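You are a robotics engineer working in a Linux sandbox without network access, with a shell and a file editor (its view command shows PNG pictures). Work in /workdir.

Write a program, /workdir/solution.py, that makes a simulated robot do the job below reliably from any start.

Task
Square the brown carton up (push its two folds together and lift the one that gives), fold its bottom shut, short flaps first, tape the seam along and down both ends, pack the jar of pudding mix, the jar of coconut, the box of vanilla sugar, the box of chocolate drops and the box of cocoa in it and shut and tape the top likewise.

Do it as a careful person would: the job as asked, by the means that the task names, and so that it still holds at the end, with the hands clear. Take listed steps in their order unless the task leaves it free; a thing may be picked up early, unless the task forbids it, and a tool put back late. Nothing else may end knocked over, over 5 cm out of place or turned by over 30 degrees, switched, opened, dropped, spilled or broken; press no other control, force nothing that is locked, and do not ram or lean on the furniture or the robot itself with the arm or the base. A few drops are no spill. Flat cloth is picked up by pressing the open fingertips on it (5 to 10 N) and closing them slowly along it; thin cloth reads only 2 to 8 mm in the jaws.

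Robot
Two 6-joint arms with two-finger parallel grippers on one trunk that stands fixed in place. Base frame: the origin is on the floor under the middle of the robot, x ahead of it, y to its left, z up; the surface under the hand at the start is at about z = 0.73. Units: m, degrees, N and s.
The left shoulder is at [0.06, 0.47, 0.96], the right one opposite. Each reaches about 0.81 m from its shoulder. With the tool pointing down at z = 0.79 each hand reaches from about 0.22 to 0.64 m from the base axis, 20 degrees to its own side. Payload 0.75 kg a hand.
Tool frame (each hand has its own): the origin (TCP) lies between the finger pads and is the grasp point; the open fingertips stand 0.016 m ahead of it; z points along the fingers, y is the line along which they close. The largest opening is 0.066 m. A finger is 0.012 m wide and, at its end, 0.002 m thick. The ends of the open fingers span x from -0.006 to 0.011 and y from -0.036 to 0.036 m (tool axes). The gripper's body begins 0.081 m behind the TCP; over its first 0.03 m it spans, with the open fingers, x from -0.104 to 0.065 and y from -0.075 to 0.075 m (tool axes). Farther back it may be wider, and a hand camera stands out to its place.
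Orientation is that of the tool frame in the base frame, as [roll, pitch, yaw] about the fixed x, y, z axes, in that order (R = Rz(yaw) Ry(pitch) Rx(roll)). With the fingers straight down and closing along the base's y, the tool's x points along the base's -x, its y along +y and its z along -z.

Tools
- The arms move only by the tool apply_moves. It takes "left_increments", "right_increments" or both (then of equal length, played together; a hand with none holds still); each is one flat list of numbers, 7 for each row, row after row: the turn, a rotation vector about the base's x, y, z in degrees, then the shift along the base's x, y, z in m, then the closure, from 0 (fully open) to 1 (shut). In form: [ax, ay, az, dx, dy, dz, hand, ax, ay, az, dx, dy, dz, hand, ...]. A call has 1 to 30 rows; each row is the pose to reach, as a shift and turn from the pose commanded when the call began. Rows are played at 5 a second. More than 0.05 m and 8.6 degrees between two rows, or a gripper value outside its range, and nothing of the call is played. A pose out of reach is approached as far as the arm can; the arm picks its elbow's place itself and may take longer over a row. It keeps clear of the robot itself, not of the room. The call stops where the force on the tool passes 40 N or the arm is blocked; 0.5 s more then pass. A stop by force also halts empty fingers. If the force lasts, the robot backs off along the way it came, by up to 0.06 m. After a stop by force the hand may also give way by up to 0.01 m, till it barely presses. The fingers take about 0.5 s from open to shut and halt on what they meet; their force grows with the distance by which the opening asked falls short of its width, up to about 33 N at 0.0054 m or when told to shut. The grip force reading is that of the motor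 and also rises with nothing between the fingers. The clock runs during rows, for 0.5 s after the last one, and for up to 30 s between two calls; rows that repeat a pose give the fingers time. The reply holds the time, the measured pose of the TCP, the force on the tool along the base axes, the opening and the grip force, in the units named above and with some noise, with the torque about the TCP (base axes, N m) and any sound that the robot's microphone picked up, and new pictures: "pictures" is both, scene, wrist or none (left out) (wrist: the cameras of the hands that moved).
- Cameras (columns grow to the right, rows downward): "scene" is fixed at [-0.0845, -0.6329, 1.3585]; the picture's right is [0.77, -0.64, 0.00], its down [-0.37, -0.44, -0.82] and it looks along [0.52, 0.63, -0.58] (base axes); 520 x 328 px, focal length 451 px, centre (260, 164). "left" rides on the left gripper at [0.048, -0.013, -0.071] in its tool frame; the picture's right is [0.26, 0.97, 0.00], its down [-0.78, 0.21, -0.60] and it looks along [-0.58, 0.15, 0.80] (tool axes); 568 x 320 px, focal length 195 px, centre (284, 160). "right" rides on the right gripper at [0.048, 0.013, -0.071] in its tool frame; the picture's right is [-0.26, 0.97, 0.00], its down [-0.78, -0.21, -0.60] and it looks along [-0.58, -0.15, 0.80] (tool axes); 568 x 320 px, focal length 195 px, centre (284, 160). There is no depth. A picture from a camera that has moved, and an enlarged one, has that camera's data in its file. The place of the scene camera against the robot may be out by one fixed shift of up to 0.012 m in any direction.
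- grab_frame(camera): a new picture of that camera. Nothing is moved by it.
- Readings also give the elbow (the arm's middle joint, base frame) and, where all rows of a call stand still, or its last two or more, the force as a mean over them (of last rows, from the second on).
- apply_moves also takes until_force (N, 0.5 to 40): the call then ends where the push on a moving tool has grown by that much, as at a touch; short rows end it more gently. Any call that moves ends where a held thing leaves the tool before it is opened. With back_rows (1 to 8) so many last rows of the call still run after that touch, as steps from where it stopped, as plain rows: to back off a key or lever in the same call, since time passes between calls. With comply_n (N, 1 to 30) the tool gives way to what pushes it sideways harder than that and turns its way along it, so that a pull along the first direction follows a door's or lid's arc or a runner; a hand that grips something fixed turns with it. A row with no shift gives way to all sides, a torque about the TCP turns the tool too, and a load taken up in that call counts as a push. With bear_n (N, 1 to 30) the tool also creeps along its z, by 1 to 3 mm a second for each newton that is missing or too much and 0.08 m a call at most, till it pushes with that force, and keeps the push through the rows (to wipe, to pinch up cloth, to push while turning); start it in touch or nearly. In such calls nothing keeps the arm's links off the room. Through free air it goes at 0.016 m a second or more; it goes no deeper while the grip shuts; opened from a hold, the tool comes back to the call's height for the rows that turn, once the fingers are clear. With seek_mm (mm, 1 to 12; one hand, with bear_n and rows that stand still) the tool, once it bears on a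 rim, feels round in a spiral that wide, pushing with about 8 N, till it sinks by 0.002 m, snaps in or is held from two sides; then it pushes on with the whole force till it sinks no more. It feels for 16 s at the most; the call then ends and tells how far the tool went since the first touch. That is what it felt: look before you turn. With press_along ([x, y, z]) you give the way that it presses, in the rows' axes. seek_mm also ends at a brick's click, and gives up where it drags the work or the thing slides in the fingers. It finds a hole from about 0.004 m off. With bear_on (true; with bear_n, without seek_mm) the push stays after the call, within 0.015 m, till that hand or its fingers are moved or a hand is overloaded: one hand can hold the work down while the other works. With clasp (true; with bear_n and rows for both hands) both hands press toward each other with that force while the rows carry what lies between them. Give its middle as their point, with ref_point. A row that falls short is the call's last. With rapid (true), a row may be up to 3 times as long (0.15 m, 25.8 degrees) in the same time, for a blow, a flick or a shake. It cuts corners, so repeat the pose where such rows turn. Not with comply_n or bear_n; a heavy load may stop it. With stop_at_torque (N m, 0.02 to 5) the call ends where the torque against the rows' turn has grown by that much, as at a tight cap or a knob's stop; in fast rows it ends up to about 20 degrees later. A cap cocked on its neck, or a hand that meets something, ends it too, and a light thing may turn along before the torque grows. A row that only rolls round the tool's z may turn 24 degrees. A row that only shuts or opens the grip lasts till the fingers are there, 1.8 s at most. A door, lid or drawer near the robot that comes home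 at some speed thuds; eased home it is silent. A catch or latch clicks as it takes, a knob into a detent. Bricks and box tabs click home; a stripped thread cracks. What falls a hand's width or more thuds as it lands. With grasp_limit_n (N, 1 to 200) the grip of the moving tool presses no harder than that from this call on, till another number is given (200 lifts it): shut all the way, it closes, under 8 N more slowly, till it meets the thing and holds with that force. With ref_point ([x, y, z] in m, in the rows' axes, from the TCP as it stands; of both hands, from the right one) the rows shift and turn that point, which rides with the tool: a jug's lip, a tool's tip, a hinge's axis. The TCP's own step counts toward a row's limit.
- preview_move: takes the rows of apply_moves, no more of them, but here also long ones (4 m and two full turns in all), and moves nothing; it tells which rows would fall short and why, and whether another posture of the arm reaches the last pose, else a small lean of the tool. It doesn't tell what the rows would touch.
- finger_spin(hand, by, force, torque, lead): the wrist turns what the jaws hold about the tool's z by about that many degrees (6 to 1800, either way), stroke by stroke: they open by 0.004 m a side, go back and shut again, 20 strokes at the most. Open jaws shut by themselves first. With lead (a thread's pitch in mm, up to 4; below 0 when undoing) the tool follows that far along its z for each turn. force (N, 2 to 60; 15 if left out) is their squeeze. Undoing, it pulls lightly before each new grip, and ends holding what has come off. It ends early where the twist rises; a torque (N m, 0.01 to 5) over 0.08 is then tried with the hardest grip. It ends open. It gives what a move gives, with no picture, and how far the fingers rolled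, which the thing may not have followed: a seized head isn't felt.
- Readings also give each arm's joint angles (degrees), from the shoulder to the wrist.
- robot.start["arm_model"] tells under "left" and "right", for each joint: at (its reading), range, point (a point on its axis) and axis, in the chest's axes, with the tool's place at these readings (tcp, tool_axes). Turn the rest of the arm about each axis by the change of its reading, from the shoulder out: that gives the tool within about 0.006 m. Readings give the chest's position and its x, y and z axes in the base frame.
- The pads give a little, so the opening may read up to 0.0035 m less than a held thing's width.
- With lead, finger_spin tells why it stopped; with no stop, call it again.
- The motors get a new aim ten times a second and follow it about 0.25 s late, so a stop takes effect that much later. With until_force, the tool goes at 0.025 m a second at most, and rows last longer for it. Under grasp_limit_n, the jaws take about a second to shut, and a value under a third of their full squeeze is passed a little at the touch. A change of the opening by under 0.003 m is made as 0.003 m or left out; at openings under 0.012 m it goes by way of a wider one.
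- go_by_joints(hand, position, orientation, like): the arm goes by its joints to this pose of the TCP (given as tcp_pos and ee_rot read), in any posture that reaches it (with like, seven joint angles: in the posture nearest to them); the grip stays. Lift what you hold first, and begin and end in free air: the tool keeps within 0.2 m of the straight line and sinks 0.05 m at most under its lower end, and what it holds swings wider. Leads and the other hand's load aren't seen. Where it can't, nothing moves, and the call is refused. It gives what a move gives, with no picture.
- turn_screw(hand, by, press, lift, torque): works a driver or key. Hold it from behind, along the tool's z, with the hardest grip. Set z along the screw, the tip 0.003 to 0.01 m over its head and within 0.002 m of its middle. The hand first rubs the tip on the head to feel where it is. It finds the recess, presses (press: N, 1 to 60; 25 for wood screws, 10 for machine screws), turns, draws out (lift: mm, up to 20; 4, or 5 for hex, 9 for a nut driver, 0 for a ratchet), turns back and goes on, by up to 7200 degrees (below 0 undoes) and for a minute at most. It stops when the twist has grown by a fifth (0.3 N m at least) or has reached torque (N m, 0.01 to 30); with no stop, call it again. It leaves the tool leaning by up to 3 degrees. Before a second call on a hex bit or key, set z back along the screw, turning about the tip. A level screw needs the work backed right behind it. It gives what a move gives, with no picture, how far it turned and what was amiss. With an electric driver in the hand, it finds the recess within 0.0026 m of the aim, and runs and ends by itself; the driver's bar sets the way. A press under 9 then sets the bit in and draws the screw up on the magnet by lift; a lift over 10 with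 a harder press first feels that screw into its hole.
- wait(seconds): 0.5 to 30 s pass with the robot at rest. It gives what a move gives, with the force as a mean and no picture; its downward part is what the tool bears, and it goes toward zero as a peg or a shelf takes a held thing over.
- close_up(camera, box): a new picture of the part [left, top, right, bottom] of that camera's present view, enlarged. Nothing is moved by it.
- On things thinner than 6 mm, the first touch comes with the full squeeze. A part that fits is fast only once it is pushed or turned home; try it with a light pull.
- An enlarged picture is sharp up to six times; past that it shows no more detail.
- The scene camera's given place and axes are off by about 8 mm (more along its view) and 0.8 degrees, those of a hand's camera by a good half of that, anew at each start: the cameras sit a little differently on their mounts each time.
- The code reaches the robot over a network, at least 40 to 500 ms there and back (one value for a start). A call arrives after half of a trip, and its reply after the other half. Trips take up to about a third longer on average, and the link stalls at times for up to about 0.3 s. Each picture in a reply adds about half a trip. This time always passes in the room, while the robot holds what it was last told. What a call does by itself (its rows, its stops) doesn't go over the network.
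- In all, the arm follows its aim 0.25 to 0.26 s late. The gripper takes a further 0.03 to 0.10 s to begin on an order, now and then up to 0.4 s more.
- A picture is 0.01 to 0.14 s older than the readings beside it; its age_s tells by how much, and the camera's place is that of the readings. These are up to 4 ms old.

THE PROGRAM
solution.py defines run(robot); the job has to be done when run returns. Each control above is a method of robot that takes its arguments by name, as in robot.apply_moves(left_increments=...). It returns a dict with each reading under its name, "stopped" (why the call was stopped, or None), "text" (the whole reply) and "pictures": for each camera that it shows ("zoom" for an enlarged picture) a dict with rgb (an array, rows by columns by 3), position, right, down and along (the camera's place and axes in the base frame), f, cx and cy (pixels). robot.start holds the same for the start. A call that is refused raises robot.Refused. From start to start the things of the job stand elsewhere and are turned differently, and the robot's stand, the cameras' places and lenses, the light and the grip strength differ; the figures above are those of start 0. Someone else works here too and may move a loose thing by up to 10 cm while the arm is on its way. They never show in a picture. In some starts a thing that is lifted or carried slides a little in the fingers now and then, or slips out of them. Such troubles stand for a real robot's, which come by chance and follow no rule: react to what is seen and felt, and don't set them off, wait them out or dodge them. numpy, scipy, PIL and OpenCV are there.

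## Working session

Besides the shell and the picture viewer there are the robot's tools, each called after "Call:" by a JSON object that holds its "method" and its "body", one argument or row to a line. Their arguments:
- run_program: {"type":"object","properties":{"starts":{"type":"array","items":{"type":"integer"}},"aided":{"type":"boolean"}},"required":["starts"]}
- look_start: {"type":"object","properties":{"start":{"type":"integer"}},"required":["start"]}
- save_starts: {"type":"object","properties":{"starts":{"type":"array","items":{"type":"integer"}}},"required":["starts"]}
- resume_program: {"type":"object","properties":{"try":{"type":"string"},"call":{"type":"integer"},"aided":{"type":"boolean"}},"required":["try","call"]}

Start 0 reads:
clock: 0.0
left_tcp_pos: [0.2787, 0.0808, 1.0792]
left_ee_rot: [179.4, -0.3, -180.0]
left_wrist_force: [0.1, -0.8, 0.7]
left_torque: [-0.03, -0.04, -0.03]
left_opening: 0.0659
left_grasp_force: 0.1
left_joint angles: [60.7, 19.0, 0.0, 60.5, 0.0, 101.2, 60.6]
left_elbow: [0.1349, 0.3359, 1.2238]
right_tcp_pos: [0.3817, -0.1701, 0.9806]
right_ee_rot: [-179.6, -0.5, 180.0]
right_wrist_force: [-0.7, 0.3, 0.5]
right_torque: [0.04, 0.03, 0.01]
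right_opening: 0.0659
right_grasp_force: 0.1
right_joint angles: [43.0, 17.2, 0.0, 82.1, 0.1, 81.3, 42.9]
right_elbow: [0.1669, -0.3711, 1.229]
chest position: [-0.0001, 0.0, 0.9601]
chest axes: [[1.0, 0.0004, 0.0], [-0.0004, 1.0, 0.0], [0.0, 0.0, 1.0]]
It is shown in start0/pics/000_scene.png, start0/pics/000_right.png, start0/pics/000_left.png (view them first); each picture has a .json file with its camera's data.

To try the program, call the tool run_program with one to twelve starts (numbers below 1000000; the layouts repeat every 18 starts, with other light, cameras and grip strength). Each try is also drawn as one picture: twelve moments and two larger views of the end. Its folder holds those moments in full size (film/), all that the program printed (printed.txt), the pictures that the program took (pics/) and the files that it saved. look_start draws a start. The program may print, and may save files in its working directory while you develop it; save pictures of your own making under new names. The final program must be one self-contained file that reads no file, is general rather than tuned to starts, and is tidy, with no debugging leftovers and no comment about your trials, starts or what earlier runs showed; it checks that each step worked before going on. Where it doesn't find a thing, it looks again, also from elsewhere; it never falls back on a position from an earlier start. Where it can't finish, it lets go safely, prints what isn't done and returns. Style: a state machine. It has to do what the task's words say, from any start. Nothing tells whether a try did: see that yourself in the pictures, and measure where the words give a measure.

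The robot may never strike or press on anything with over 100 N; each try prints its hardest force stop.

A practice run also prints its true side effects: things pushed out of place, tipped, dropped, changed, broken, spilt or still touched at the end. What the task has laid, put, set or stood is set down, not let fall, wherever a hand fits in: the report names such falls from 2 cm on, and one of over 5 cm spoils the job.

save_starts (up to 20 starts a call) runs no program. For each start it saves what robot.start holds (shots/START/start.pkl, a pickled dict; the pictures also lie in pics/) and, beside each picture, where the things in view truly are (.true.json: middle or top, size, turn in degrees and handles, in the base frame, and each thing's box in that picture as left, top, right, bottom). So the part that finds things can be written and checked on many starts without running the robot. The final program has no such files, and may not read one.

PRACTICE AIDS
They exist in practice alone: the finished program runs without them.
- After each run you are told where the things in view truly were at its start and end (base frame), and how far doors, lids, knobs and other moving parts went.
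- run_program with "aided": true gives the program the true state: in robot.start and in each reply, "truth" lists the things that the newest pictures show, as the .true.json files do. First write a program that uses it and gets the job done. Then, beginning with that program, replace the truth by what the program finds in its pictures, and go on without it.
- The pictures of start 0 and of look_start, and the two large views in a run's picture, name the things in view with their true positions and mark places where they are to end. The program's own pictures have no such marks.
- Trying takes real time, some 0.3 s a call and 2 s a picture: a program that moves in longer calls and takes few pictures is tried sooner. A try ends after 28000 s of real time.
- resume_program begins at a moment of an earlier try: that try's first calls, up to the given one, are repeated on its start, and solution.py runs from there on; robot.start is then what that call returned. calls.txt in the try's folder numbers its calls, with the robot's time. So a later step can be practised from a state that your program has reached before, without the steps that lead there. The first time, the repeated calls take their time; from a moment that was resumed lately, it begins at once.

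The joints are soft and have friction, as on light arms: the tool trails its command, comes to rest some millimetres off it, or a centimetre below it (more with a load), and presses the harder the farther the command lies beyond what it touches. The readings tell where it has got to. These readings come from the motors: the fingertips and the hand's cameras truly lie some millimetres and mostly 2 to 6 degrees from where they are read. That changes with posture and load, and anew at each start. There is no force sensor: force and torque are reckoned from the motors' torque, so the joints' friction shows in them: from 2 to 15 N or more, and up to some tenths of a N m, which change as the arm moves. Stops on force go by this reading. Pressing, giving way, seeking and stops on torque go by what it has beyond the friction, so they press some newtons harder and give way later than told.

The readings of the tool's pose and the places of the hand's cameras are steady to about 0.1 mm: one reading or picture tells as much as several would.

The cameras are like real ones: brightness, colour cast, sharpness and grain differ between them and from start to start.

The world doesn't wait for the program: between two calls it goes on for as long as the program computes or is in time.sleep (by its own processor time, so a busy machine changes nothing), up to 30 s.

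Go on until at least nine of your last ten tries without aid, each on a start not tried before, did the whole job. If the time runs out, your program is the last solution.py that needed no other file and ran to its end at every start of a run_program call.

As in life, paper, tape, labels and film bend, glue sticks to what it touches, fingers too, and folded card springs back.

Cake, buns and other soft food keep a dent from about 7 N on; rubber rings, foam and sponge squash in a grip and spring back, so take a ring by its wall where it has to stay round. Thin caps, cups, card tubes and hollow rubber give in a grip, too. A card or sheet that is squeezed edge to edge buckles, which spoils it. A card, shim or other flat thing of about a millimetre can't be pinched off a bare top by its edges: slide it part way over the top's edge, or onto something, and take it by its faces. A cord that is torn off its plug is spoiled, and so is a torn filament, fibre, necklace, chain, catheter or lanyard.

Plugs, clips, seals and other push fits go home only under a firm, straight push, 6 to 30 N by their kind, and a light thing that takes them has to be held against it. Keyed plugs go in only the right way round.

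```bash
cd /workdir; ls -laR . | head -100; nproc; free -g; python3 -c "import sys; print(sys.version)"; pip list 2>/dev/null
```

```text
.:
total 16
drwxr-xr-x  4 agent agent 4096 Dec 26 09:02 .
drwxr-xr-x 22 root  root  4096 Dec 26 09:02 ..
drwxr-xr-x  2 agent agent 4096 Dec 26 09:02 pics
drwxr-xr-x  3 agent agent 4096 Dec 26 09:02 start0

./pics:
total 8
drwxr-xr-x 2 agent agent 4096 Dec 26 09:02 .
drwxr-xr-x 4 agent agent 4096 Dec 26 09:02 ..

./start0:
total 12
drwxr-xr-x 3 agent agent 4096 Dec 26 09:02 .
drwxr-xr-x 4 agent agent 4096 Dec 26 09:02 ..
drwxr-xr-x 2 agent agent 4096 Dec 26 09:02 pics

./start0/pics:
total 824
drwxr-xr-x 2 agent agent   4096 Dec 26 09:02 .
drwxr-xr-x 3 agent agent   4096 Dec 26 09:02 ..
-rw-r--r-- 1 agent agent    196 Jan  1  1970 000_left.json
-rw-r--r-- 1 agent agent 301209 Jan  1  1970 000_left.png
-rw-r--r-- 1 agent agent    200 Jan  1  1970 000_right.json
-rw-r--r-- 1 agent agent 220189 Jan  1  1970 000_right.png
-rw-r--r-- 1 agent agent    200 Jan  1  1970 000_scene.json
-rw-r--r-- 1 agent agent 297637 Jan  1  1970 000_scene.png
2
               total        used        free      shared  buff/cache   available
Mem:               3           0           3           0           0           3
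Swap:              0           0           0
3.13.15 (main, Aug  5 2026, 12:25:43) [GCC 15.3.0]
```

View /workdir/start0/pics/000_scene.png

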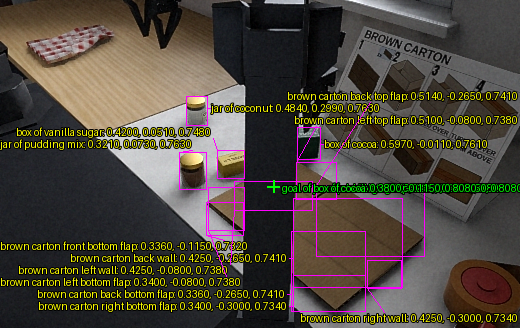

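View /workdir/start0/pics/000_left.png

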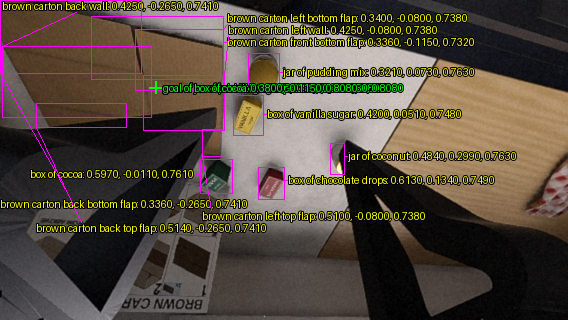

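View /workdir/start0/pics/000_right.png

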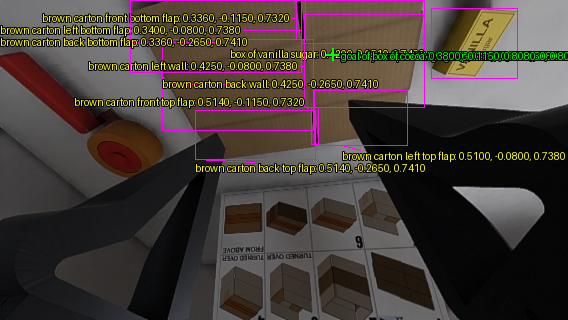

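Call:
{"method": "save_starts", "body": {
  "starts": [0,1,2,3,4,5,6,7,8,9,10,11,12,13,14,15,16,17]
}}

```text
shots/0: start.pkl, pics/000_scene.true.json, pics/000_right.true.json, pics/000_left.true.json
shots/1: start.pkl, pics/000_scene.true.json, pics/000_right.true.json, pics/000_left.true.json
shots/2: start.pkl, pics/000_scene.true.json, pics/000_right.true.json, pics/000_left.true.json
shots/3: start.pkl, pics/000_scene.true.json, pics/000_right.true.json, pics/000_left.true.json
shots/4: start.pkl, pics/000_scene.true.json, pics/000_right.true.json, pics/000_left.true.json
shots/5: start.pkl, pics/000_scene.true.json, pics/000_right.true.json, pics/000_left.true.json
shots/6: start.pkl, pics/000_scene.true.json, pics/000_right.true.json, pics/000_left.true.json
shots/7: start.pkl, pics/000_scene.true.json, pics/000_right.true.json, pics/000_left.true.json
shots/8: start.pkl, pics/000_scene.true.json, pics/000_right.true.json, pics/000_left.true.json
shots/9: start.pkl, pics/000_scene.true.json, pics/000_right.true.json, pics/000_left.true.json
shots/10: start.pkl, pics/000_scene.true.json, pics/000_right.true.json, pics/000_left.true.json
shots/11: start.pkl, pics/000_scene.true.json, pics/000_right.true.json, pics/000_left.true.json
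shots/12: start.pkl, pics/000_scene.true.json, pics/000_right.true.json, pics/000_left.true.json
shots/13: start.pkl, pics/000_scene.true.json, pics/000_right.true.json, pics/000_left.true.json
shots/14: start.pkl, pics/000_scene.true.json, pics/000_right.true.json, pics/000_left.true.json
shots/15: start.pkl, pics/000_scene.true.json, pics/000_right.true.json, pics/000_left.true.json
shots/16: start.pkl, pics/000_scene.true.json, pics/000_right.true.json, pics/000_left.true.json
shots/17: start.pkl, pics/000_scene.true.json, pics/000_right.true.json, pics/000_left.true.json
```

```bash
cd /workdir; cat start0/pics/*.json; python3 -c "
import numpy, scipy, cv2, PIL
print(numpy.__version__, scipy.__version__, cv2.__version__, PIL.__version__)"; python3 -c "help('modules')" 2>/dev/null | head -100
```

```text
{"position": [0.2305, 0.0671, 1.1504], "right": [-0.2562, 0.9665, 0.0121], "down": [0.7785, 0.199, 0.5952], "along": [0.5728, 0.1619, -0.8034], "f": 194.8, "cx": 284.0, "cy": 160.0, "age_s": 0.04}{"position": [0.334, -0.1575, 1.0515], "right": [0.2557, 0.9667, -0.0075], "down": [0.7805, -0.2019, 0.5916], "along": [0.5703, -0.1572, -0.8062], "f": 194.8, "cx": 284.0, "cy": 160.0, "age_s": 0.022}{"position": [-0.0845, -0.6329, 1.3585], "right": [0.7669, -0.6418, 0.0], "down": [-0.3715, -0.4439, -0.8154], "along": [0.5233, 0.6253, -0.5789], "f": 450.6, "cx": 260.0, "cy": 164.0, "age_s": 0.035}2.3.5 1.16.1 4.12.0 12.3.0

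Please wait a moment while I gather a list of all available modules...

OpenGL              _stat               fcntl               readline
PIL                 _statistics         filecmp             reprlib
__future__          _string             fileinput           resource
__hello__           _strptime           fnmatch             rlcompleter
__phello__          _struct             fractions           robot_link
_abc                _suggestions        fsspec              runpy
_aix_support        _symtable           ftplib              sched
_android_support    _sysconfig          functools           scipy
_apple_support      _sysconfigdata__linux_x86_64-linux-gnu gc                  secrets
_ast                _testbuffer         genericpath         select
_asyncio            _testcapi           getopt              selectors
_bisect             _testclinic         getpass             shelve
_blake2             _testclinic_limited gettext             shlex
_bz2                _testexternalinspection glfw                shutil
_codecs             _testimportmultiple glob                signal
_codecs_cn          _testinternalcapi   graphlib            site
_codecs_hk          _testlimitedcapi    grp                 smtplib
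_codecs_iso2022     _testmultiphase     gzip                socket
_codecs_jp          _testsinglephase    hashlib             socketserver
_codecs_kr          _thread             heapq               sqlite3
_codecs_tw          _threading_local    hmac                sre_compile
_collections        _tokenize           html                sre_constants
_collections_abc    _tracemalloc        http                sre_parse
_colorize           _typing             idlelib             ssl
_compat_pickle      _uuid               imaplib             stat
_compression        _warnings           importlib           statistics
_contextvars        _weakref            importlib_resources string
_csv                _weakrefset         inspect             stringprep
_ctypes             _xxtestfuzz         io                  struct
_ctypes_test        _zoneinfo           ipaddress           subprocess
_curses             abc                 itertools           symtable
_curses_panel       absl                json                sys
_datetime           antigravity         keyword             sysconfig
_dbm                argparse            linecache           syslog
_decimal            array               locale              tabnanny
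_elementtree        ast                 logging             tarfile
_functools          asyncio             lzma                tempfile
_gdbm               atexit              mailbox             termios
_hashlib            base64              marshal             test
_heapq              bdb                 math                textwrap
_imp                binascii            mimetypes           this
_interpchannels     bisect              mmap                threading
_interpqueues       builtins            modulefinder        time
_interpreters       bz2                 mujoco              timeit
_io                 cProfile            multiprocessing     tkinter
_ios_support        calendar            netrc               token
_json               cmath               ntpath              tokenize
_locale             cmd                 nturl2path          tomllib
_lsprof             code                numbers             trace
_lzma               codecs              numpy               traceback
_markupbase         codeop              opcode              tracemalloc
_md5                collections         operator            tty
_multibytecodec     colorsys            optparse            turtle
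_multiprocessing    compileall          os                  turtledemo
_opcode             concurrent          pathlib             types
_opcode_metadata    configparser        pdb                 typing
_operator           contextlib          pickle              typing_extensions
_osx_support        contextvars         pickletools         unicodedata
_pickle             copy                pkgutil             unittest
_posixshmem         copyreg             platform            urllib
_posixsubprocess    csv                 plistlib            uuid
_py_abc             ctypes              poplib              venv
_pydatetime         curses              posix               warnings
_pydecimal          cv2                 posixpath           wave
_pyio               dataclasses         pprint              weakref
_pylong             datetime            profile             webbrowser
_pyrepl             dbm                 pstats              wsgiref
_queue              decimal             pty                 xml
_random             difflib             pwd                 xmlrpc
_sha1               dis                 py_compile          xxlimited
_sha2               doctest             pyclbr              xxlimited_35
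_sha3               email               pydoc               xxsubtype
_signal             encodings           pydoc_data          zipapp
_sitebuiltins       ensurepip           pyexpat             zipfile
_socket             enum                queue               zipimport
_sqlite3            errno               quopri              zipp
_sre                etils               random              zlib
_ssl                faulthandler        re                  zoneinfo

Enter any module name to get more help.  Or, type "modules spam" to search
for modules whose name or summary contain the string "spam".
```

```bash
cd /workdir; ls -R shots/0; for f in shots/0/pics/*.true.json; do echo $f; python3 -m json.tool --compact $f; done; python3 -c "
import pickle
d=pickle.load(open('shots/0/start.pkl','rb'))
for k,v in d.items():
    if k=='pictures':
        for c,p in v.items(): print(c,{a:(b if a!='rgb' else b.shape) for a,b in p.items()})
    else: print(k,v)
"
```

```text
shots/0:
pics
start.pkl

shots/0/pics:
000_left.json
000_left.png
000_left.true.json
000_right.json
000_right.png
000_right.true.json
000_scene.json
000_scene.png
000_scene.true.json
shots/0/pics/000_left.true.json
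{"time_s":0.0,"things":[{"name":"jar of pudding mix","centre":[0.321,0.073,0.763],"size":[0.054,0.054,0.066],"yaw":-173.0,"tilt":0,"foot_top_z":[0.73,0.796],"box":[248,53,279,91]},{"name":"brown carton inside","top":[0.38,-0.115,0.808],"size":[0.208,0.138],"yaw":-90.0},{"name":"jar of coconut","centre":[0.484,0.299,0.763],"size":[0.054,0.054,0.066],"yaw":58.0,"tilt":0,"foot_top_z":[0.73,0.796],"box":[330,143,344,174]},{"name":"box of vanilla sugar","centre":[0.42,0.051,0.748],"size":[0.07,0.04,0.036],"yaw":165.0,"tilt":0,"foot_top_z":[0.73,0.766],"box":[233,95,263,135]},{"name":"box of chocolate drops","centre":[0.613,0.134,0.749],"size":[0.08,0.045,0.038],"yaw":-14.0,"tilt":0,"foot_top_z":[0.73,0.768],"box":[258,167,284,199]},{"name":"box of cocoa","centre":[0.597,-0.011,0.761],"size":[0.052,0.045,0.062],"yaw":145.0,"tilt":0,"foot_top_z":[0.73,0.792],"box":[200,159,232,193]},{"name":"brown carton front bottom flap","centre":[0.336,-0.115,0.732],"handles":[[0.306,-0.079,0.732]],"moves":"turns","axis":[0.0,1.0,0.0],"pivot":[0.374,-0.115,0.732],"now":0.0,"shut_open":[90.0,0.0],"box":[91,16,223,79]},{"name":"brown carton back wall","centre":[0.425,-0.265,0.741],"moves":"turns","axis":[-1.0,0.0,0.0],"pivot":[0.425,-0.375,0.739],"now":178.0,"shut_open":[90.0,0.0],"box":[2,46,151,117]},{"name":"brown carton left wall","centre":[0.425,-0.08,0.738],"moves":"turns","axis":[-1.0,0.0,0.0],"pivot":[0.425,-0.155,0.739],"now":2.0,"shut_open":[90.0,0.0],"box":[143,75,224,130]},{"name":"brown carton left bottom flap","centre":[0.34,-0.08,0.738],"handles":[[0.31,-0.104,0.739]],"moves":"turns","axis":[0.0,-1.0,0.03],"pivot":[0.378,-0.08,0.738],"now":0.0,"shut_open":[90.0,0.0],"box":[135,29,223,90]},{"name":"brown carton back bottom flap","centre":[0.336,-0.265,0.741],"handles":[[0.307,-0.3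,0.741]],"moves":"turns","axis":[0.0,-1.0,0.0],"pivot":[0.374,-0.265,0.741],"now":0.0,"shut_open":[90.0,0.0],"box":[0,0,141,73]},{"name":"brown carton right wall","centre":[0.425,-0.3,0.734],"moves":"turns","axis":[-1.0,0.0,0.0],"pivot":[0.425,-0.225,0.733],"now":2.0,"shut_open":[90.0,0.0]},{"name":"brown carton right bottom flap","centre":[0.34,-0.3,0.734],"handles":[[0.31,-0.276,0.734]],"moves":"turns","axis":[0.0,1.0,-0.03],"pivot":[0.378,-0.3,0.734],"now":-0.0,"shut_open":[90.0,0.0]},{"name":"brown carton front top flap","centre":[0.514,-0.115,0.732],"handles":[[0.544,-0.115,0.732]],"moves":"turns","axis":[0.0,-1.0,0.0],"pivot":[0.476,-0.115,0.732],"now":0.0,"shut_open":[90.0,0.0]},{"name":"brown carton left top flap","centre":[0.51,-0.08,0.738],"handles":[[0.54,-0.08,0.738]],"moves":"turns","axis":[0.0,1.0,-0.03],"pivot":[0.472,-0.08,0.738],"now":0.0,"shut_open":[90.0,0.0],"box":[202,129,221,156]},{"name":"brown carton back top flap","centre":[0.514,-0.265,0.741],"handles":[[0.544,-0.265,0.741]],"moves":"turns","axis":[0.0,1.0,0.0],"pivot":[0.476,-0.265,0.741],"now":0.0,"shut_open":[90.0,0.0],"box":[36,103,126,127]}]}
shots/0/pics/000_right.true.json
{"time_s":0.0,"things":[{"name":"jar of pudding mix","centre":[0.321,0.073,0.763],"size":[0.054,0.054,0.066],"yaw":-173.0,"tilt":0,"foot_top_z":[0.73,0.796]},{"name":"brown carton inside","top":[0.38,-0.115,0.808],"size":[0.208,0.138],"yaw":-90.0},{"name":"jar of coconut","centre":[0.484,0.299,0.763],"size":[0.054,0.054,0.066],"yaw":58.0,"tilt":0,"foot_top_z":[0.73,0.796]},{"name":"box of vanilla sugar","centre":[0.42,0.051,0.748],"size":[0.07,0.04,0.036],"yaw":165.0,"tilt":0,"foot_top_z":[0.73,0.766],"box":[431,8,517,78]},{"name":"box of chocolate drops","centre":[0.613,0.134,0.749],"size":[0.08,0.045,0.038],"yaw":-14.0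,"tilt":0,"foot_top_z":[0.73,0.768]},{"name":"box of cocoa","centre":[0.597,-0.011,0.761],"size":[0.052,0.045,0.062],"yaw":145.0,"tilt":0,"foot_top_z":[0.73,0.792]},{"name":"brown carton front bottom flap","centre":[0.336,-0.115,0.732],"handles":[[0.306,-0.079,0.732]],"moves":"turns","axis":[0.0,1.0,0.0],"pivot":[0.374,-0.115,0.732],"now":0.0,"shut_open":[90.0,0.0],"box":[296,0,305,39]},{"name":"brown carton back wall","centre":[0.425,-0.265,0.741],"moves":"turns","axis":[-1.0,0.0,0.0],"pivot":[0.425,-0.375,0.739],"now":178.0,"shut_open":[90.0,0.0],"box":[162,39,313,130]},{"name":"brown carton left wall","centre":[0.425,-0.08,0.738],"moves":"turns","axis":[-1.0,0.0,0.0],"pivot":[0.425,-0.155,0.739],"now":2.0,"shut_open":[90.0,0.0],"box":[304,14,424,107]},{"name":"brown carton left bottom flap","centre":[0.34,-0.08,0.738],"handles":[[0.31,-0.104,0.739]],"moves":"turns","axis":[0.0,-1.0,0.03],"pivot":[0.378,-0.08,0.738],"now":0.0,"shut_open":[90.0,0.0],"box":[301,0,424,43]},{"name":"brown carton back bottom flap","centre":[0.336,-0.265,0.741],"handles":[[0.307,-0.3,0.741]],"moves":"turns","axis":[0.0,-1.0,0.0],"pivot":[0.374,-0.265,0.741],"now":0.0,"shut_open":[90.0,0.0],"box":[130,0,301,72]},{"name":"brown carton right wall","centre":[0.425,-0.3,0.734],"moves":"turns","axis":[-1.0,0.0,0.0],"pivot":[0.425,-0.225,0.733],"now":2.0,"shut_open":[90.0,0.0]},{"name":"brown carton right bottom flap","centre":[0.34,-0.3,0.734],"handles":[[0.31,-0.276,0.734]],"moves":"turns","axis":[0.0,1.0,-0.03],"pivot":[0.378,-0.3,0.734],"now":-0.0,"shut_open":[90.0,0.0]},{"name":"brown carton front top flap","centre":[0.514,-0.115,0.732],"handles":[[0.544,-0.115,0.732]],"moves":"turns","axis":[0.0,-1.0,0.0],"pivot":[0.476,-0.115,0.732],"now":0.0,"shut_open":[90.0,0.0],"box":[311,107,318,144]},{"name":"brown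 carton left top flap","centre":[0.51,-0.08,0.738],"handles":[[0.54,-0.08,0.738]],"moves":"turns","axis":[0.0,1.0,-0.03],"pivot":[0.472,-0.08,0.738],"now":0.0,"shut_open":[90.0,0.0],"box":[314,90,407,145]},{"name":"brown carton back top flap","centre":[0.514,-0.265,0.741],"handles":[[0.544,-0.265,0.741]],"moves":"turns","axis":[0.0,1.0,0.0],"pivot":[0.476,-0.265,0.741],"now":0.0,"shut_open":[90.0,0.0],"box":[195,110,315,159]}]}
shots/0/pics/000_scene.true.json
{"time_s":0.0,"things":[{"name":"jar of pudding mix","centre":[0.321,0.073,0.763],"size":[0.054,0.054,0.066],"yaw":-173.0,"tilt":0,"foot_top_z":[0.73,0.796],"box":[179,152,206,189]},{"name":"brown carton inside","top":[0.38,-0.115,0.808],"size":[0.208,0.138],"yaw":-90.0},{"name":"jar of coconut","centre":[0.484,0.299,0.763],"size":[0.054,0.054,0.066],"yaw":58.0,"tilt":0,"foot_top_z":[0.73,0.796],"box":[186,96,207,125]},{"name":"box of vanilla sugar","centre":[0.42,0.051,0.748],"size":[0.07,0.04,0.036],"yaw":165.0,"tilt":0,"foot_top_z":[0.73,0.766],"box":[217,150,244,178]},{"name":"box of chocolate drops","centre":[0.613,0.134,0.749],"size":[0.08,0.045,0.038],"yaw":-14.0,"tilt":0,"foot_top_z":[0.73,0.768]},{"name":"box of cocoa","centre":[0.597,-0.011,0.761],"size":[0.052,0.045,0.062],"yaw":145.0,"tilt":0,"foot_top_z":[0.73,0.792],"box":[297,127,320,159]},{"name":"brown carton front bottom flap","centre":[0.336,-0.115,0.732],"handles":[[0.306,-0.079,0.732]],"moves":"turns","axis":[0.0,1.0,0.0],"pivot":[0.374,-0.115,0.732],"now":0.0,"shut_open":[90.0,0.0],"box":[206,202,243,235]},{"name":"brown carton back wall","centre":[0.425,-0.265,0.741],"moves":"turns","axis":[-1.0,0.0,0.0],"pivot":[0.425,-0.375,0.739],"now":178.0,"shut_open":[90.0,0.0],"box":[293,198,402,287]},{"name":"brown carton left wall","centre":[0.425,-0.08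,0.738],"moves":"turns","axis":[-1.0,0.0,0.0],"pivot":[0.425,-0.155,0.739],"now":2.0,"shut_open":[90.0,0.0],"box":[234,181,312,210]},{"name":"brown carton left bottom flap","centre":[0.34,-0.08,0.738],"handles":[[0.31,-0.104,0.739]],"moves":"turns","axis":[0.0,-1.0,0.03],"pivot":[0.378,-0.08,0.738],"now":0.0,"shut_open":[90.0,0.0],"box":[208,187,244,230]},{"name":"brown carton back bottom flap","centre":[0.336,-0.265,0.741],"handles":[[0.307,-0.3,0.741]],"moves":"turns","axis":[0.0,-1.0,0.0],"pivot":[0.374,-0.265,0.741],"now":0.0,"shut_open":[90.0,0.0],"box":[291,231,365,311]},{"name":"brown carton right wall","centre":[0.425,-0.3,0.734],"moves":"turns","axis":[-1.0,0.0,0.0],"pivot":[0.425,-0.225,0.733],"now":2.0,"shut_open":[90.0,0.0],"box":[367,260,401,288]},{"name":"brown carton right bottom flap","centre":[0.34,-0.3,0.734],"handles":[[0.31,-0.276,0.734]],"moves":"turns","axis":[0.0,1.0,-0.03],"pivot":[0.378,-0.3,0.734],"now":-0.0,"shut_open":[90.0,0.0],"box":[293,275,365,311]},{"name":"brown carton front top flap","centre":[0.514,-0.115,0.732],"handles":[[0.544,-0.115,0.732]],"moves":"turns","axis":[0.0,-1.0,0.0],"pivot":[0.476,-0.115,0.732],"now":0.0,"shut_open":[90.0,0.0]},{"name":"brown carton left top flap","centre":[0.51,-0.08,0.738],"handles":[[0.54,-0.08,0.738]],"moves":"turns","axis":[0.0,1.0,-0.03],"pivot":[0.472,-0.08,0.738],"now":0.0,"shut_open":[90.0,0.0],"box":[296,162,336,199]},{"name":"brown carton back top flap","centre":[0.514,-0.265,0.741],"handles":[[0.544,-0.265,0.741]],"moves":"turns","axis":[0.0,1.0,0.0],"pivot":[0.476,-0.265,0.741],"now":0.0,"shut_open":[90.0,0.0],"box":[316,185,424,256]}]}
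stopped None
text clock: 0.0
left_tcp_pos: [0.2787, 0.0808, 1.0792]
left_ee_rot: [179.4, -0.3, -180.0]
left_wrist_force: [0.1, -0.8, 0.7]
left_torque: [-0.03, -0.04, -0.03]
left_opening: 0.0659
left_grasp_force: 0.1
left_joint angles: [60.7, 19.0, 0.0, 60.5, 0.0, 101.2, 60.6]
left_elbow: [0.1349, 0.3359, 1.2238]
right_tcp_pos: [0.3817, -0.1701, 0.9806]
right_ee_rot: [-179.6, -0.5, 180.0]
right_wrist_force: [-0.7, 0.3, 0.5]
right_torque: [0.04, 0.03, 0.01]
right_opening: 0.0659
right_grasp_force: 0.1
right_joint angles: [43.0, 17.2, 0.0, 82.1, 0.1, 81.3, 42.9]
right_elbow: [0.1669, -0.3711, 1.229]
chest position: [-0.0001, 0.0, 0.9601]
chest axes: [[1.0, 0.0004, 0.0], [-0.0004, 1.0, 0.0], [0.0, 0.0, 1.0]]
clock 0.0
left_tcp_pos [0.2787, 0.0808, 1.0792]
left_ee_rot [179.4, -0.3, -180.0]
left_wrist_force [0.1, -0.8, 0.7]
left_torque [-0.03, -0.04, -0.03]
left_opening 0.0659
left_grasp_force 0.1
left_joint angles [60.7, 19.0, 0.0, 60.5, 0.0, 101.2, 60.6]
left_elbow [0.1349, 0.3359, 1.2238]
right_tcp_pos [0.3817, -0.1701, 0.9806]
right_ee_rot [-179.6, -0.5, 180.0]
right_wrist_force [-0.7, 0.3, 0.5]
right_torque [0.04, 0.03, 0.01]
right_opening 0.0659
right_grasp_force 0.1
right_joint angles [43.0, 17.2, 0.0, 82.1, 0.1, 81.3, 42.9]
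right_elbow [0.1669, -0.3711, 1.229]
chest position [-0.0001, 0.0, 0.9601]
chest axes [[1.0, 0.0004, 0.0], [-0.0004, 1.0, 0.0], [0.0, 0.0, 1.0]]
scene {'position': array([-0.0845, -0.6329,  1.3585]), 'right': array([ 0.7669, -0.6418,  0.    ]), 'down': array([-0.3715, -0.4439, -0.8154]), 'along': array([ 0.5233,  0.6253, -0.5789]), 'f': 450.6, 'cx': 260.0, 'cy': 164.0, 'age_s': 0.035, 'rgb': (328, 520, 3)}
right {'position': array([ 0.334 , -0.1575,  1.0515]), 'right': array([ 0.2557,  0.9667, -0.0075]), 'down': array([ 0.7805, -0.2019,  0.5916]), 'along': array([ 0.5703, -0.1572, -0.8062]), 'f': 194.8, 'cx': 284.0, 'cy': 160.0, 'age_s': 0.022, 'rgb': (320, 568, 3)}
left {'position': array([0.2305, 0.0671, 1.1504]), 'right': array([-0.2562,  0.9665,  0.0121]), 'down': array([0.7785, 0.199 , 0.5952]), 'along': array([ 0.5728,  0.1619, -0.8034]), 'f': 194.8, 'cx': 284.0, 'cy': 160.0, 'age_s': 0.04, 'rgb': (320, 568, 3)}
arm_model {'left': {'at': [60.67, 18.99, 0.0, 60.49, 0.0, 101.23, 60.63], 'range': [[-175.0, 175.0], [-104.0, 70.0], [0.0, 0.0], [2.0, 178.0], [-175.0, 175.0], [-105.0, 126.0], [-175.0, 175.0]], 'point': [[0.06, 0.47, -0.048], [0.06, 0.47, 0.0], [0.06, 0.47, 0.0], [0.1354, 0.3358, 0.2643], [0.2317, 0.1644, 0.3008], [0.2799, 0.0786, 0.319], [0.2792, 0.0798, 0.2143]], 'axis': [[0.0, 0.0, -1.0], [0.8718, 0.4898, 0.0], [0.0, 0.0, 0.0], [0.8718, 0.4898, 0.0], [-0.4816, 0.8572, -0.1825], [0.8718, 0.4898, 0.0], [0.0062, -0.0109, 0.9999]], 'slides': [False, False, False, False, False, False, False], 'tcp': [0.2787, 0.0808, 0.1193], 'tool_axes': [[-1.0, -0.0001, 0.0054], [0.0, 0.9999, 0.0109], [-0.0054, 0.0109, -0.9999]]}, 'right': {'at': [42.96, 17.22, 0.0, 82.07, 0.09, 81.34, 42.88], 'range': [[-175.0, 175.0], [-104.0, 70.0], [0.0, 0.0], [2.0, 178.0], [-175.0, 175.0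], [-105.0, 126.0], [-175.0, 175.0]], 'point': [[0.06, -0.47, -0.0481], [0.06, -0.47, 0.0], [0.06, -0.47, 0.0], [0.1666, -0.3707, 0.2689], [0.3111, -0.2362, 0.2366], [0.3833, -0.169, 0.2205], [0.3824, -0.1696, 0.1158]], 'axis': [[0.0, 0.0, 1.0], [-0.6814, 0.7319, 0.0], [0.0, 0.0, 0.0], [-0.6814, 0.7319, 0.0], [0.7223, 0.6725, -0.1614], [-0.6812, 0.7321, 0.0016], [-0.0091, -0.0063, -0.9999]], 'slides': [False, False, False, False, False, False, False], 'tcp': [0.3816, -0.1702, 0.0208], 'tool_axes': [[-1.0, -0.0003, 0.0083], [-0.0004, 1.0, -0.0063], [-0.0083, -0.0063, -0.9999]]}}
```

```bash
cd /workdir; mkdir -p view; cat > /workdir/mont.py <<'E'
import sys
from PIL import Image, ImageDraw
def mont(paths,out,cols=2,scale=1.0,labels=None):
    ims=[Image.open(p).convert('RGB') for p in paths]
    ims=[i.resize((int(i.width*scale),int(i.height*scale)),Image.LANCZOS) for i in ims]
    w=max(i.width for i in ims);h=max(i.height for i in ims)
    rows=(len(ims)+cols-1)//cols
    M=Image.new('RGB',(w*cols,h*rows))
    d=ImageDraw.Draw(M)
    for k,i in enumerate(ims):
        M.paste(i,((k%cols)*w,(k//cols)*h))
        d.text(((k%cols)*w+3,(k//cols)*h+3),labels[k] if labels else '/'.join(paths[k].split('/')[-3:]),fill=(255,255,0))
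    M.save(out)
if __name__=='__main__':
    mont(sys.argv[4:],sys.argv[1],int(sys.argv[2]),float(sys.argv[3]))
E
python3 mont.py view/a.png 3 1 shots/{0,1,2,3,4,5,6,7,8}/pics/000_scene.png; python3 mont.py view/b.png 3 1 shots/{9,10,11,12,13,14,15,16,17}/pics/000_scene.png
python3 - <<'E'
import json
for s in range(18):
    t=json.load(open(f'/workdir/shots/{s}/pics/000_scene.true.json'))['things']
    print('---',s)
    for x in t:
        if 'carton' in x['name'] and not ('inside' in x['name'] or 'wall' in x['name']): continue
        print(' ',x['name'],x.get('centre',x.get('top')),x.get('size'),x.get('yaw'),x.get('pivot',''),x.get('axis',''),x.get('now',''))
E
```

```text
--- 0
  jar of pudding mix [0.321, 0.073, 0.763] [0.054, 0.054, 0.066] -173.0   
  brown carton inside [0.38, -0.115, 0.808] [0.208, 0.138] -90.0   
  jar of coconut [0.484, 0.299, 0.763] [0.054, 0.054, 0.066] 58.0   
  box of vanilla sugar [0.42, 0.051, 0.748] [0.07, 0.04, 0.036] 165.0   
  box of chocolate drops [0.613, 0.134, 0.749] [0.08, 0.045, 0.038] -14.0   
  box of cocoa [0.597, -0.011, 0.761] [0.052, 0.045, 0.062] 145.0   
  brown carton back wall [0.425, -0.265, 0.741] None None [0.425, -0.375, 0.739] [-1.0, 0.0, 0.0] 178.0
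  brown carton left wall [0.425, -0.08, 0.738] None None [0.425, -0.155, 0.739] [-1.0, 0.0, 0.0] 2.0
  brown carton right wall [0.425, -0.3, 0.734] None None [0.425, -0.225, 0.733] [-1.0, 0.0, 0.0] 2.0
--- 1
  jar of pudding mix [0.57, 0.091, 0.763] [0.054, 0.054, 0.066] -45.0   
  brown carton inside [0.305, -0.232, 0.808] [0.208, 0.138] -76.0   
  jar of coconut [0.331, 0.013, 0.763] [0.054, 0.054, 0.066] 103.0   
  box of vanilla sugar [0.553, -0.076, 0.748] [0.07, 0.04, 0.036] 114.0   
  box of chocolate drops [0.441, 0.024, 0.749] [0.08, 0.045, 0.038] -95.0   
  box of cocoa [0.309, 0.091, 0.761] [0.052, 0.045, 0.062] -104.0   
  brown carton back wall [0.385, -0.367, 0.741] None None [0.412, -0.473, 0.739] [-0.97, -0.25, 0.0] 178.0
  brown carton left wall [0.339, -0.187, 0.738] None None [0.358, -0.26, 0.739] [-0.97, -0.25, 0.0] 2.0
--- 2
  jar of pudding mix [0.364, 0.154, 0.763] [0.054, 0.054, 0.066] 10.0   
  brown carton inside [0.43, -0.065, 0.808] [0.208, 0.138] -90.0   
  jar of coconut [0.508, 0.354, 0.763] [0.054, 0.054, 0.066] 98.0   
  box of vanilla sugar [0.673, 0.207, 0.748] [0.07, 0.04, 0.036] -110.0   
  box of chocolate drops [0.559, 0.189, 0.749] [0.08, 0.045, 0.038] 48.0   
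  box of cocoa [0.37, 0.32, 0.761] [0.052, 0.045, 0.062] -13.0   
  brown carton left wall [0.475, -0.03, 0.738] None None [0.475, -0.105, 0.739] [-1.0, 0.0, 0.0] 2.0
  brown carton back wall [0.475, -0.215, 0.741] None None [0.475, -0.325, 0.739] [-1.0, 0.0, 0.0] 178.0
--- 3
  jar of pudding mix [0.489, 0.02, 0.763] [0.054, 0.054, 0.066] -91.0   
  brown carton inside [0.25, -0.155, 0.808] [0.208, 0.138] -88.0   
  jar of coconut [0.369, 0.117, 0.763] [0.054, 0.054, 0.066] -114.0   
  box of vanilla sugar [0.352, 0.02, 0.748] [0.07, 0.04, 0.036] -91.0   
  box of chocolate drops [0.548, 0.14, 0.749] [0.08, 0.045, 0.038] 109.0   
  box of cocoa [0.339, 0.208, 0.761] [0.052, 0.045, 0.062] -154.0   
  brown carton back wall [0.3, -0.303, 0.741] None None [0.305, -0.413, 0.739] [-1.0, -0.04, 0.0] 178.0
  brown carton left wall [0.293, -0.118, 0.738] None None [0.296, -0.193, 0.739] [-1.0, -0.04, 0.0] 2.0
--- 4
  jar of pudding mix [0.28, 0.176, 0.763] [0.054, 0.054, 0.066] 153.0   
  brown carton inside [0.352, -0.264, 0.808] [0.208, 0.138] -94.0   
  jar of coconut [0.367, 0.196, 0.763] [0.054, 0.054, 0.066] 3.0   
  box of vanilla sugar [0.393, 0.018, 0.748] [0.07, 0.04, 0.036] -107.0   
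  box of chocolate drops [0.465, 0.025, 0.749] [0.08, 0.045, 0.038] 101.0   
  box of cocoa [0.558, 0.048, 0.761] [0.052, 0.045, 0.062] 88.0   
  brown carton left wall [0.399, -0.232, 0.738] None None [0.394, -0.307, 0.739] [-1.0, 0.07, 0.0] 2.0
  brown carton back wall [0.387, -0.416, 0.741] None None [0.379, -0.526, 0.739] [-1.0, 0.07, 0.0] 178.0
--- 5
  jar of pudding mix [0.359, 0.111, 0.763] [0.054, 0.054, 0.066] -153.0   
  brown carton inside [0.319, -0.143, 0.808] [0.208, 0.138] -86.0   
  jar of coconut [0.374, 0.202, 0.763] [0.054, 0.054, 0.066] 153.0   
  box of vanilla sugar [0.48, 0.06, 0.748] [0.07, 0.04, 0.036] -127.0   
  box of chocolate drops [0.502, 0.17, 0.749] [0.08, 0.045, 0.038] -12.0   
  box of cocoa [0.506, 0.253, 0.761] [0.052, 0.045, 0.062] -93.0   
  brown carton left wall [0.361, -0.105, 0.738] None None [0.366, -0.18, 0.739] [-1.0, -0.06, 0.0] 2.0
  brown carton back wall [0.373, -0.29, 0.741] None None [0.38, -0.399, 0.739] [-1.0, -0.06, 0.0] 178.0
--- 6
  jar of pudding mix [0.309, 0.116, 0.763] [0.054, 0.054, 0.066] 13.0   
  brown carton inside [0.434, -0.089, 0.808] [0.208, 0.138] -80.0   
  jar of coconut [0.399, 0.283, 0.763] [0.054, 0.054, 0.066] 140.0   
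  box of vanilla sugar [0.414, 0.16, 0.748] [0.07, 0.04, 0.036] -124.0   
  box of chocolate drops [0.633, 0.156, 0.749] [0.08, 0.045, 0.038] 112.0   
  box of cocoa [0.583, 0.255, 0.761] [0.052, 0.045, 0.062] 130.0   
  brown carton left wall [0.472, -0.047, 0.738] None None [0.485, -0.121, 0.739] [-0.99, -0.17, 0.0] 2.0
  brown carton back wall [0.504, -0.229, 0.741] None None [0.522, -0.338, 0.739] [-0.99, -0.17, 0.0] 178.0
--- 7
  jar of pudding mix [0.548, 0.126, 0.763] [0.054, 0.054, 0.066] -38.0   
  brown carton inside [0.38, -0.284, 0.808] [0.208, 0.138] -117.0   
  jar of coconut [0.451, 0.047, 0.763] [0.054, 0.054, 0.066] 145.0   
  box of vanilla sugar [0.618, -0.118, 0.748] [0.07, 0.04, 0.036] 135.0   
  box of chocolate drops [0.367, 0.157, 0.749] [0.08, 0.045, 0.038] -112.0   
  box of cocoa [0.375, -0.092, 0.761] [0.052, 0.045, 0.062] -116.0   
  brown carton back wall [0.353, -0.438, 0.741] None None [0.303, -0.537, 0.739] [-0.89, 0.45, 0.0] 178.0
  brown carton left wall [0.435, -0.273, 0.738] None None [0.402, -0.34, 0.739] [-0.89, 0.45, 0.0] 2.0
  red tape gun [0.558, -0.69, 0.759] [0.307, 0.125, 0.058] 13.0   
--- 8
  jar of pudding mix [0.469, 0.168, 0.763] [0.054, 0.054, 0.066] -107.0   
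  brown carton inside [0.343, -0.117, 0.808] [0.208, 0.138] -94.0   
  jar of coconut [0.322, 0.05, 0.763] [0.054, 0.054, 0.066] 66.0   
  box of vanilla sugar [0.427, 0.044, 0.748] [0.07, 0.04, 0.036] -156.0   
  box of chocolate drops [0.319, 0.199, 0.749] [0.08, 0.045, 0.038] -146.0   
  box of cocoa [0.552, 0.012, 0.761] [0.052, 0.045, 0.062] 34.0   
  brown carton back wall [0.377, -0.27, 0.741] None None [0.369, -0.379, 0.739] [-1.0, 0.07, 0.0] 178.0
  brown carton left wall [0.39, -0.085, 0.738] None None [0.385, -0.16, 0.739] [-1.0, 0.07, 0.0] 2.0
  red tape gun [0.436, -0.532, 0.759] [0.307, 0.125, 0.058] -9.0   
--- 9
  jar of pudding mix [0.441, 0.078, 0.763] [0.054, 0.054, 0.066] 50.0   
  brown carton inside [0.444, -0.107, 0.808] [0.208, 0.138] -103.0   
  jar of coconut [0.34, 0.119, 0.763] [0.054, 0.054, 0.066] -102.0   
  box of vanilla sugar [0.616, 0.265, 0.748] [0.07, 0.04, 0.036] -158.0   
  box of chocolate drops [0.614, 0.135, 0.749] [0.08, 0.045, 0.038] -172.0   
  box of cocoa [0.508, 0.234, 0.761] [0.052, 0.045, 0.062] 6.0   
  brown carton left wall [0.496, -0.083, 0.738] None None [0.478, -0.156, 0.739] [-0.97, 0.23, 0.0] 2.0
  brown carton back wall [0.453, -0.263, 0.741] None None [0.427, -0.37, 0.739] [-0.97, 0.23, 0.0] 178.0
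--- 10
  jar of pudding mix [0.298, 0.097, 0.763] [0.054, 0.054, 0.066] -29.0   
  brown carton inside [0.277, -0.145, 0.808] [0.208, 0.138] -74.0   
  jar of coconut [0.477, 0.241, 0.763] [0.054, 0.054, 0.066] 162.0   
  box of vanilla sugar [0.518, 0.142, 0.748] [0.07, 0.04, 0.036] 174.0   
  box of chocolate drops [0.368, 0.21, 0.749] [0.08, 0.045, 0.038] 81.0   
  box of cocoa [0.458, 0.059, 0.761] [0.052, 0.045, 0.062] 12.0   
  brown carton left wall [0.31, -0.1, 0.738] None None [0.33, -0.172, 0.739] [-0.96, -0.27, 0.0] 2.0
  brown carton back wall [0.36, -0.278, 0.741] None None [0.389, -0.384, 0.739] [-0.96, -0.27, 0.0] 178.0
  red tape gun [0.426, -0.463, 0.759] [0.307, 0.125, 0.058] 10.0   
--- 11
  jar of pudding mix [0.426, 0.075, 0.763] [0.054, 0.054, 0.066] 3.0   
  brown carton inside [0.429, -0.106, 0.808] [0.208, 0.138] -81.0   
  jar of coconut [0.547, 0.086, 0.763] [0.054, 0.054, 0.066] -21.0   
  box of vanilla sugar [0.337, 0.169, 0.748] [0.07, 0.04, 0.036] 10.0   
  box of chocolate drops [0.513, 0.186, 0.749] [0.08, 0.045, 0.038] -19.0   
  box of cocoa [0.358, 0.283, 0.761] [0.052, 0.045, 0.062] -49.0   
  brown carton left wall [0.467, -0.064, 0.738] None None [0.479, -0.138, 0.739] [-0.99, -0.17, 0.0] 2.0
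  brown carton back wall [0.497, -0.247, 0.741] None None [0.515, -0.355, 0.739] [-0.99, -0.17, 0.0] 178.0
--- 12
  jar of pudding mix [0.446, 0.033, 0.763] [0.054, 0.054, 0.066] -50.0   
  brown carton inside [0.355, -0.201, 0.808] [0.208, 0.138] -103.0   
  jar of coconut [0.326, 0.256, 0.763] [0.054, 0.054, 0.066] 143.0   
  box of vanilla sugar [0.569, -0.057, 0.748] [0.07, 0.04, 0.036] -37.0   
  box of chocolate drops [0.565, 0.143, 0.749] [0.08, 0.045, 0.038] 172.0   
  box of cocoa [0.327, 0.155, 0.761] [0.052, 0.045, 0.062] 54.0   
  brown carton back wall [0.366, -0.357, 0.741] None None [0.342, -0.464, 0.739] [-0.98, 0.22, 0.0] 178.0
  brown carton left wall [0.406, -0.176, 0.738] None None [0.39, -0.25, 0.739] [-0.98, 0.22, 0.0] 2.0
  red tape gun [0.494, -0.615, 0.759] [0.307, 0.125, 0.058] 17.0   
--- 13
  jar of pudding mix [0.447, 0.21, 0.763] [0.054, 0.054, 0.066] 8.0   
  brown carton inside [0.316, -0.24, 0.808] [0.208, 0.138] -65.0   
  jar of coconut [0.365, 0.203, 0.763] [0.054, 0.054, 0.066] 172.0   
  box of vanilla sugar [0.324, -0.023, 0.748] [0.07, 0.04, 0.036] 168.0   
  box of chocolate drops [0.446, 0.015, 0.749] [0.08, 0.045, 0.038] 99.0   
  box of cocoa [0.564, 0.204, 0.761] [0.052, 0.045, 0.062] -123.0   
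  brown carton left wall [0.342, -0.189, 0.738] None None [0.374, -0.258, 0.739] [-0.91, -0.42, 0.0] 2.0
  brown carton back wall [0.42, -0.357, 0.741] None None [0.466, -0.457, 0.739] [-0.91, -0.42, 0.0] 178.0
--- 14
  jar of pudding mix [0.285, -0.05, 0.763] [0.054, 0.054, 0.066] -92.0   
  brown carton inside [0.33, -0.265, 0.808] [0.208, 0.138] -90.0   
  jar of coconut [0.34, 0.114, 0.763] [0.054, 0.054, 0.066] 56.0   
  box of vanilla sugar [0.369, -0.027, 0.748] [0.07, 0.04, 0.036] 87.0   
  box of chocolate drops [0.535, -0.139, 0.749] [0.08, 0.045, 0.038] -98.0   
  box of cocoa [0.517, 0.082, 0.761] [0.052, 0.045, 0.062] 113.0   
  brown carton left wall [0.375, -0.23, 0.738] None None [0.375, -0.305, 0.739] [-1.0, 0.0, 0.0] 2.0
  brown carton back wall [0.375, -0.415, 0.741] None None [0.375, -0.525, 0.739] [-1.0, 0.0, 0.0] 178.0
  red tape gun [0.404, -0.681, 0.759] [0.307, 0.125, 0.058] 10.0   
--- 15
  jar of pudding mix [0.342, 0.039, 0.763] [0.054, 0.054, 0.066] -177.0   
  brown carton inside [0.366, -0.17, 0.808] [0.208, 0.138] -85.0   
  jar of coconut [0.458, 0.146, 0.763] [0.054, 0.054, 0.066] 45.0   
  box of vanilla sugar [0.339, 0.197, 0.748] [0.07, 0.04, 0.036] 158.0   
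  box of chocolate drops [0.631, 0.171, 0.749] [0.08, 0.045, 0.038] 46.0   
  box of cocoa [0.504, 0.269, 0.761] [0.052, 0.045, 0.062] -164.0   
  brown carton left wall [0.407, -0.131, 0.738] None None [0.414, -0.206, 0.739] [-1.0, -0.09, 0.0] 2.0
  brown carton back wall [0.423, -0.315, 0.741] None None [0.433, -0.425, 0.739] [-1.0, -0.09, 0.0] 178.0
--- 16
  jar of pudding mix [0.379, 0.285, 0.763] [0.054, 0.054, 0.066] 124.0   
  brown carton inside [0.324, -0.161, 0.808] [0.208, 0.138] -74.0   
  jar of coconut [0.593, 0.09, 0.763] [0.054, 0.054, 0.066] 61.0   
  box of vanilla sugar [0.339, 0.138, 0.748] [0.07, 0.04, 0.036] -152.0   
  box of chocolate drops [0.44, 0.167, 0.749] [0.08, 0.045, 0.038] 174.0   
  box of cocoa [0.463, 0.086, 0.761] [0.052, 0.045, 0.062] 128.0   
  brown carton left wall [0.358, -0.115, 0.738] None None [0.378, -0.188, 0.739] [-0.96, -0.27, 0.0] 2.0
  brown carton back wall [0.407, -0.294, 0.741] None None [0.437, -0.4, 0.739] [-0.96, -0.27, 0.0] 178.0
--- 17
  jar of pudding mix [0.527, 0.218, 0.763] [0.054, 0.054, 0.066] -101.0   
  brown carton inside [0.313, -0.117, 0.808] [0.208, 0.138] -69.0   
  jar of coconut [0.375, 0.29, 0.763] [0.054, 0.054, 0.066] 97.0   
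  box of vanilla sugar [0.503, 0.121, 0.748] [0.07, 0.04, 0.036] 121.0   
  box of chocolate drops [0.394, 0.097, 0.749] [0.08, 0.045, 0.038] -15.0   
  box of cocoa [0.32, 0.208, 0.761] [0.052, 0.045, 0.062] 119.0   
  brown carton left wall [0.342, -0.068, 0.738] None None [0.369, -0.138, 0.739] [-0.93, -0.36, 0.0] 2.0
  brown carton back wall [0.408, -0.241, 0.741] None None [0.448, -0.343, 0.739] [-0.93, -0.36, 0.0] 178.0
```

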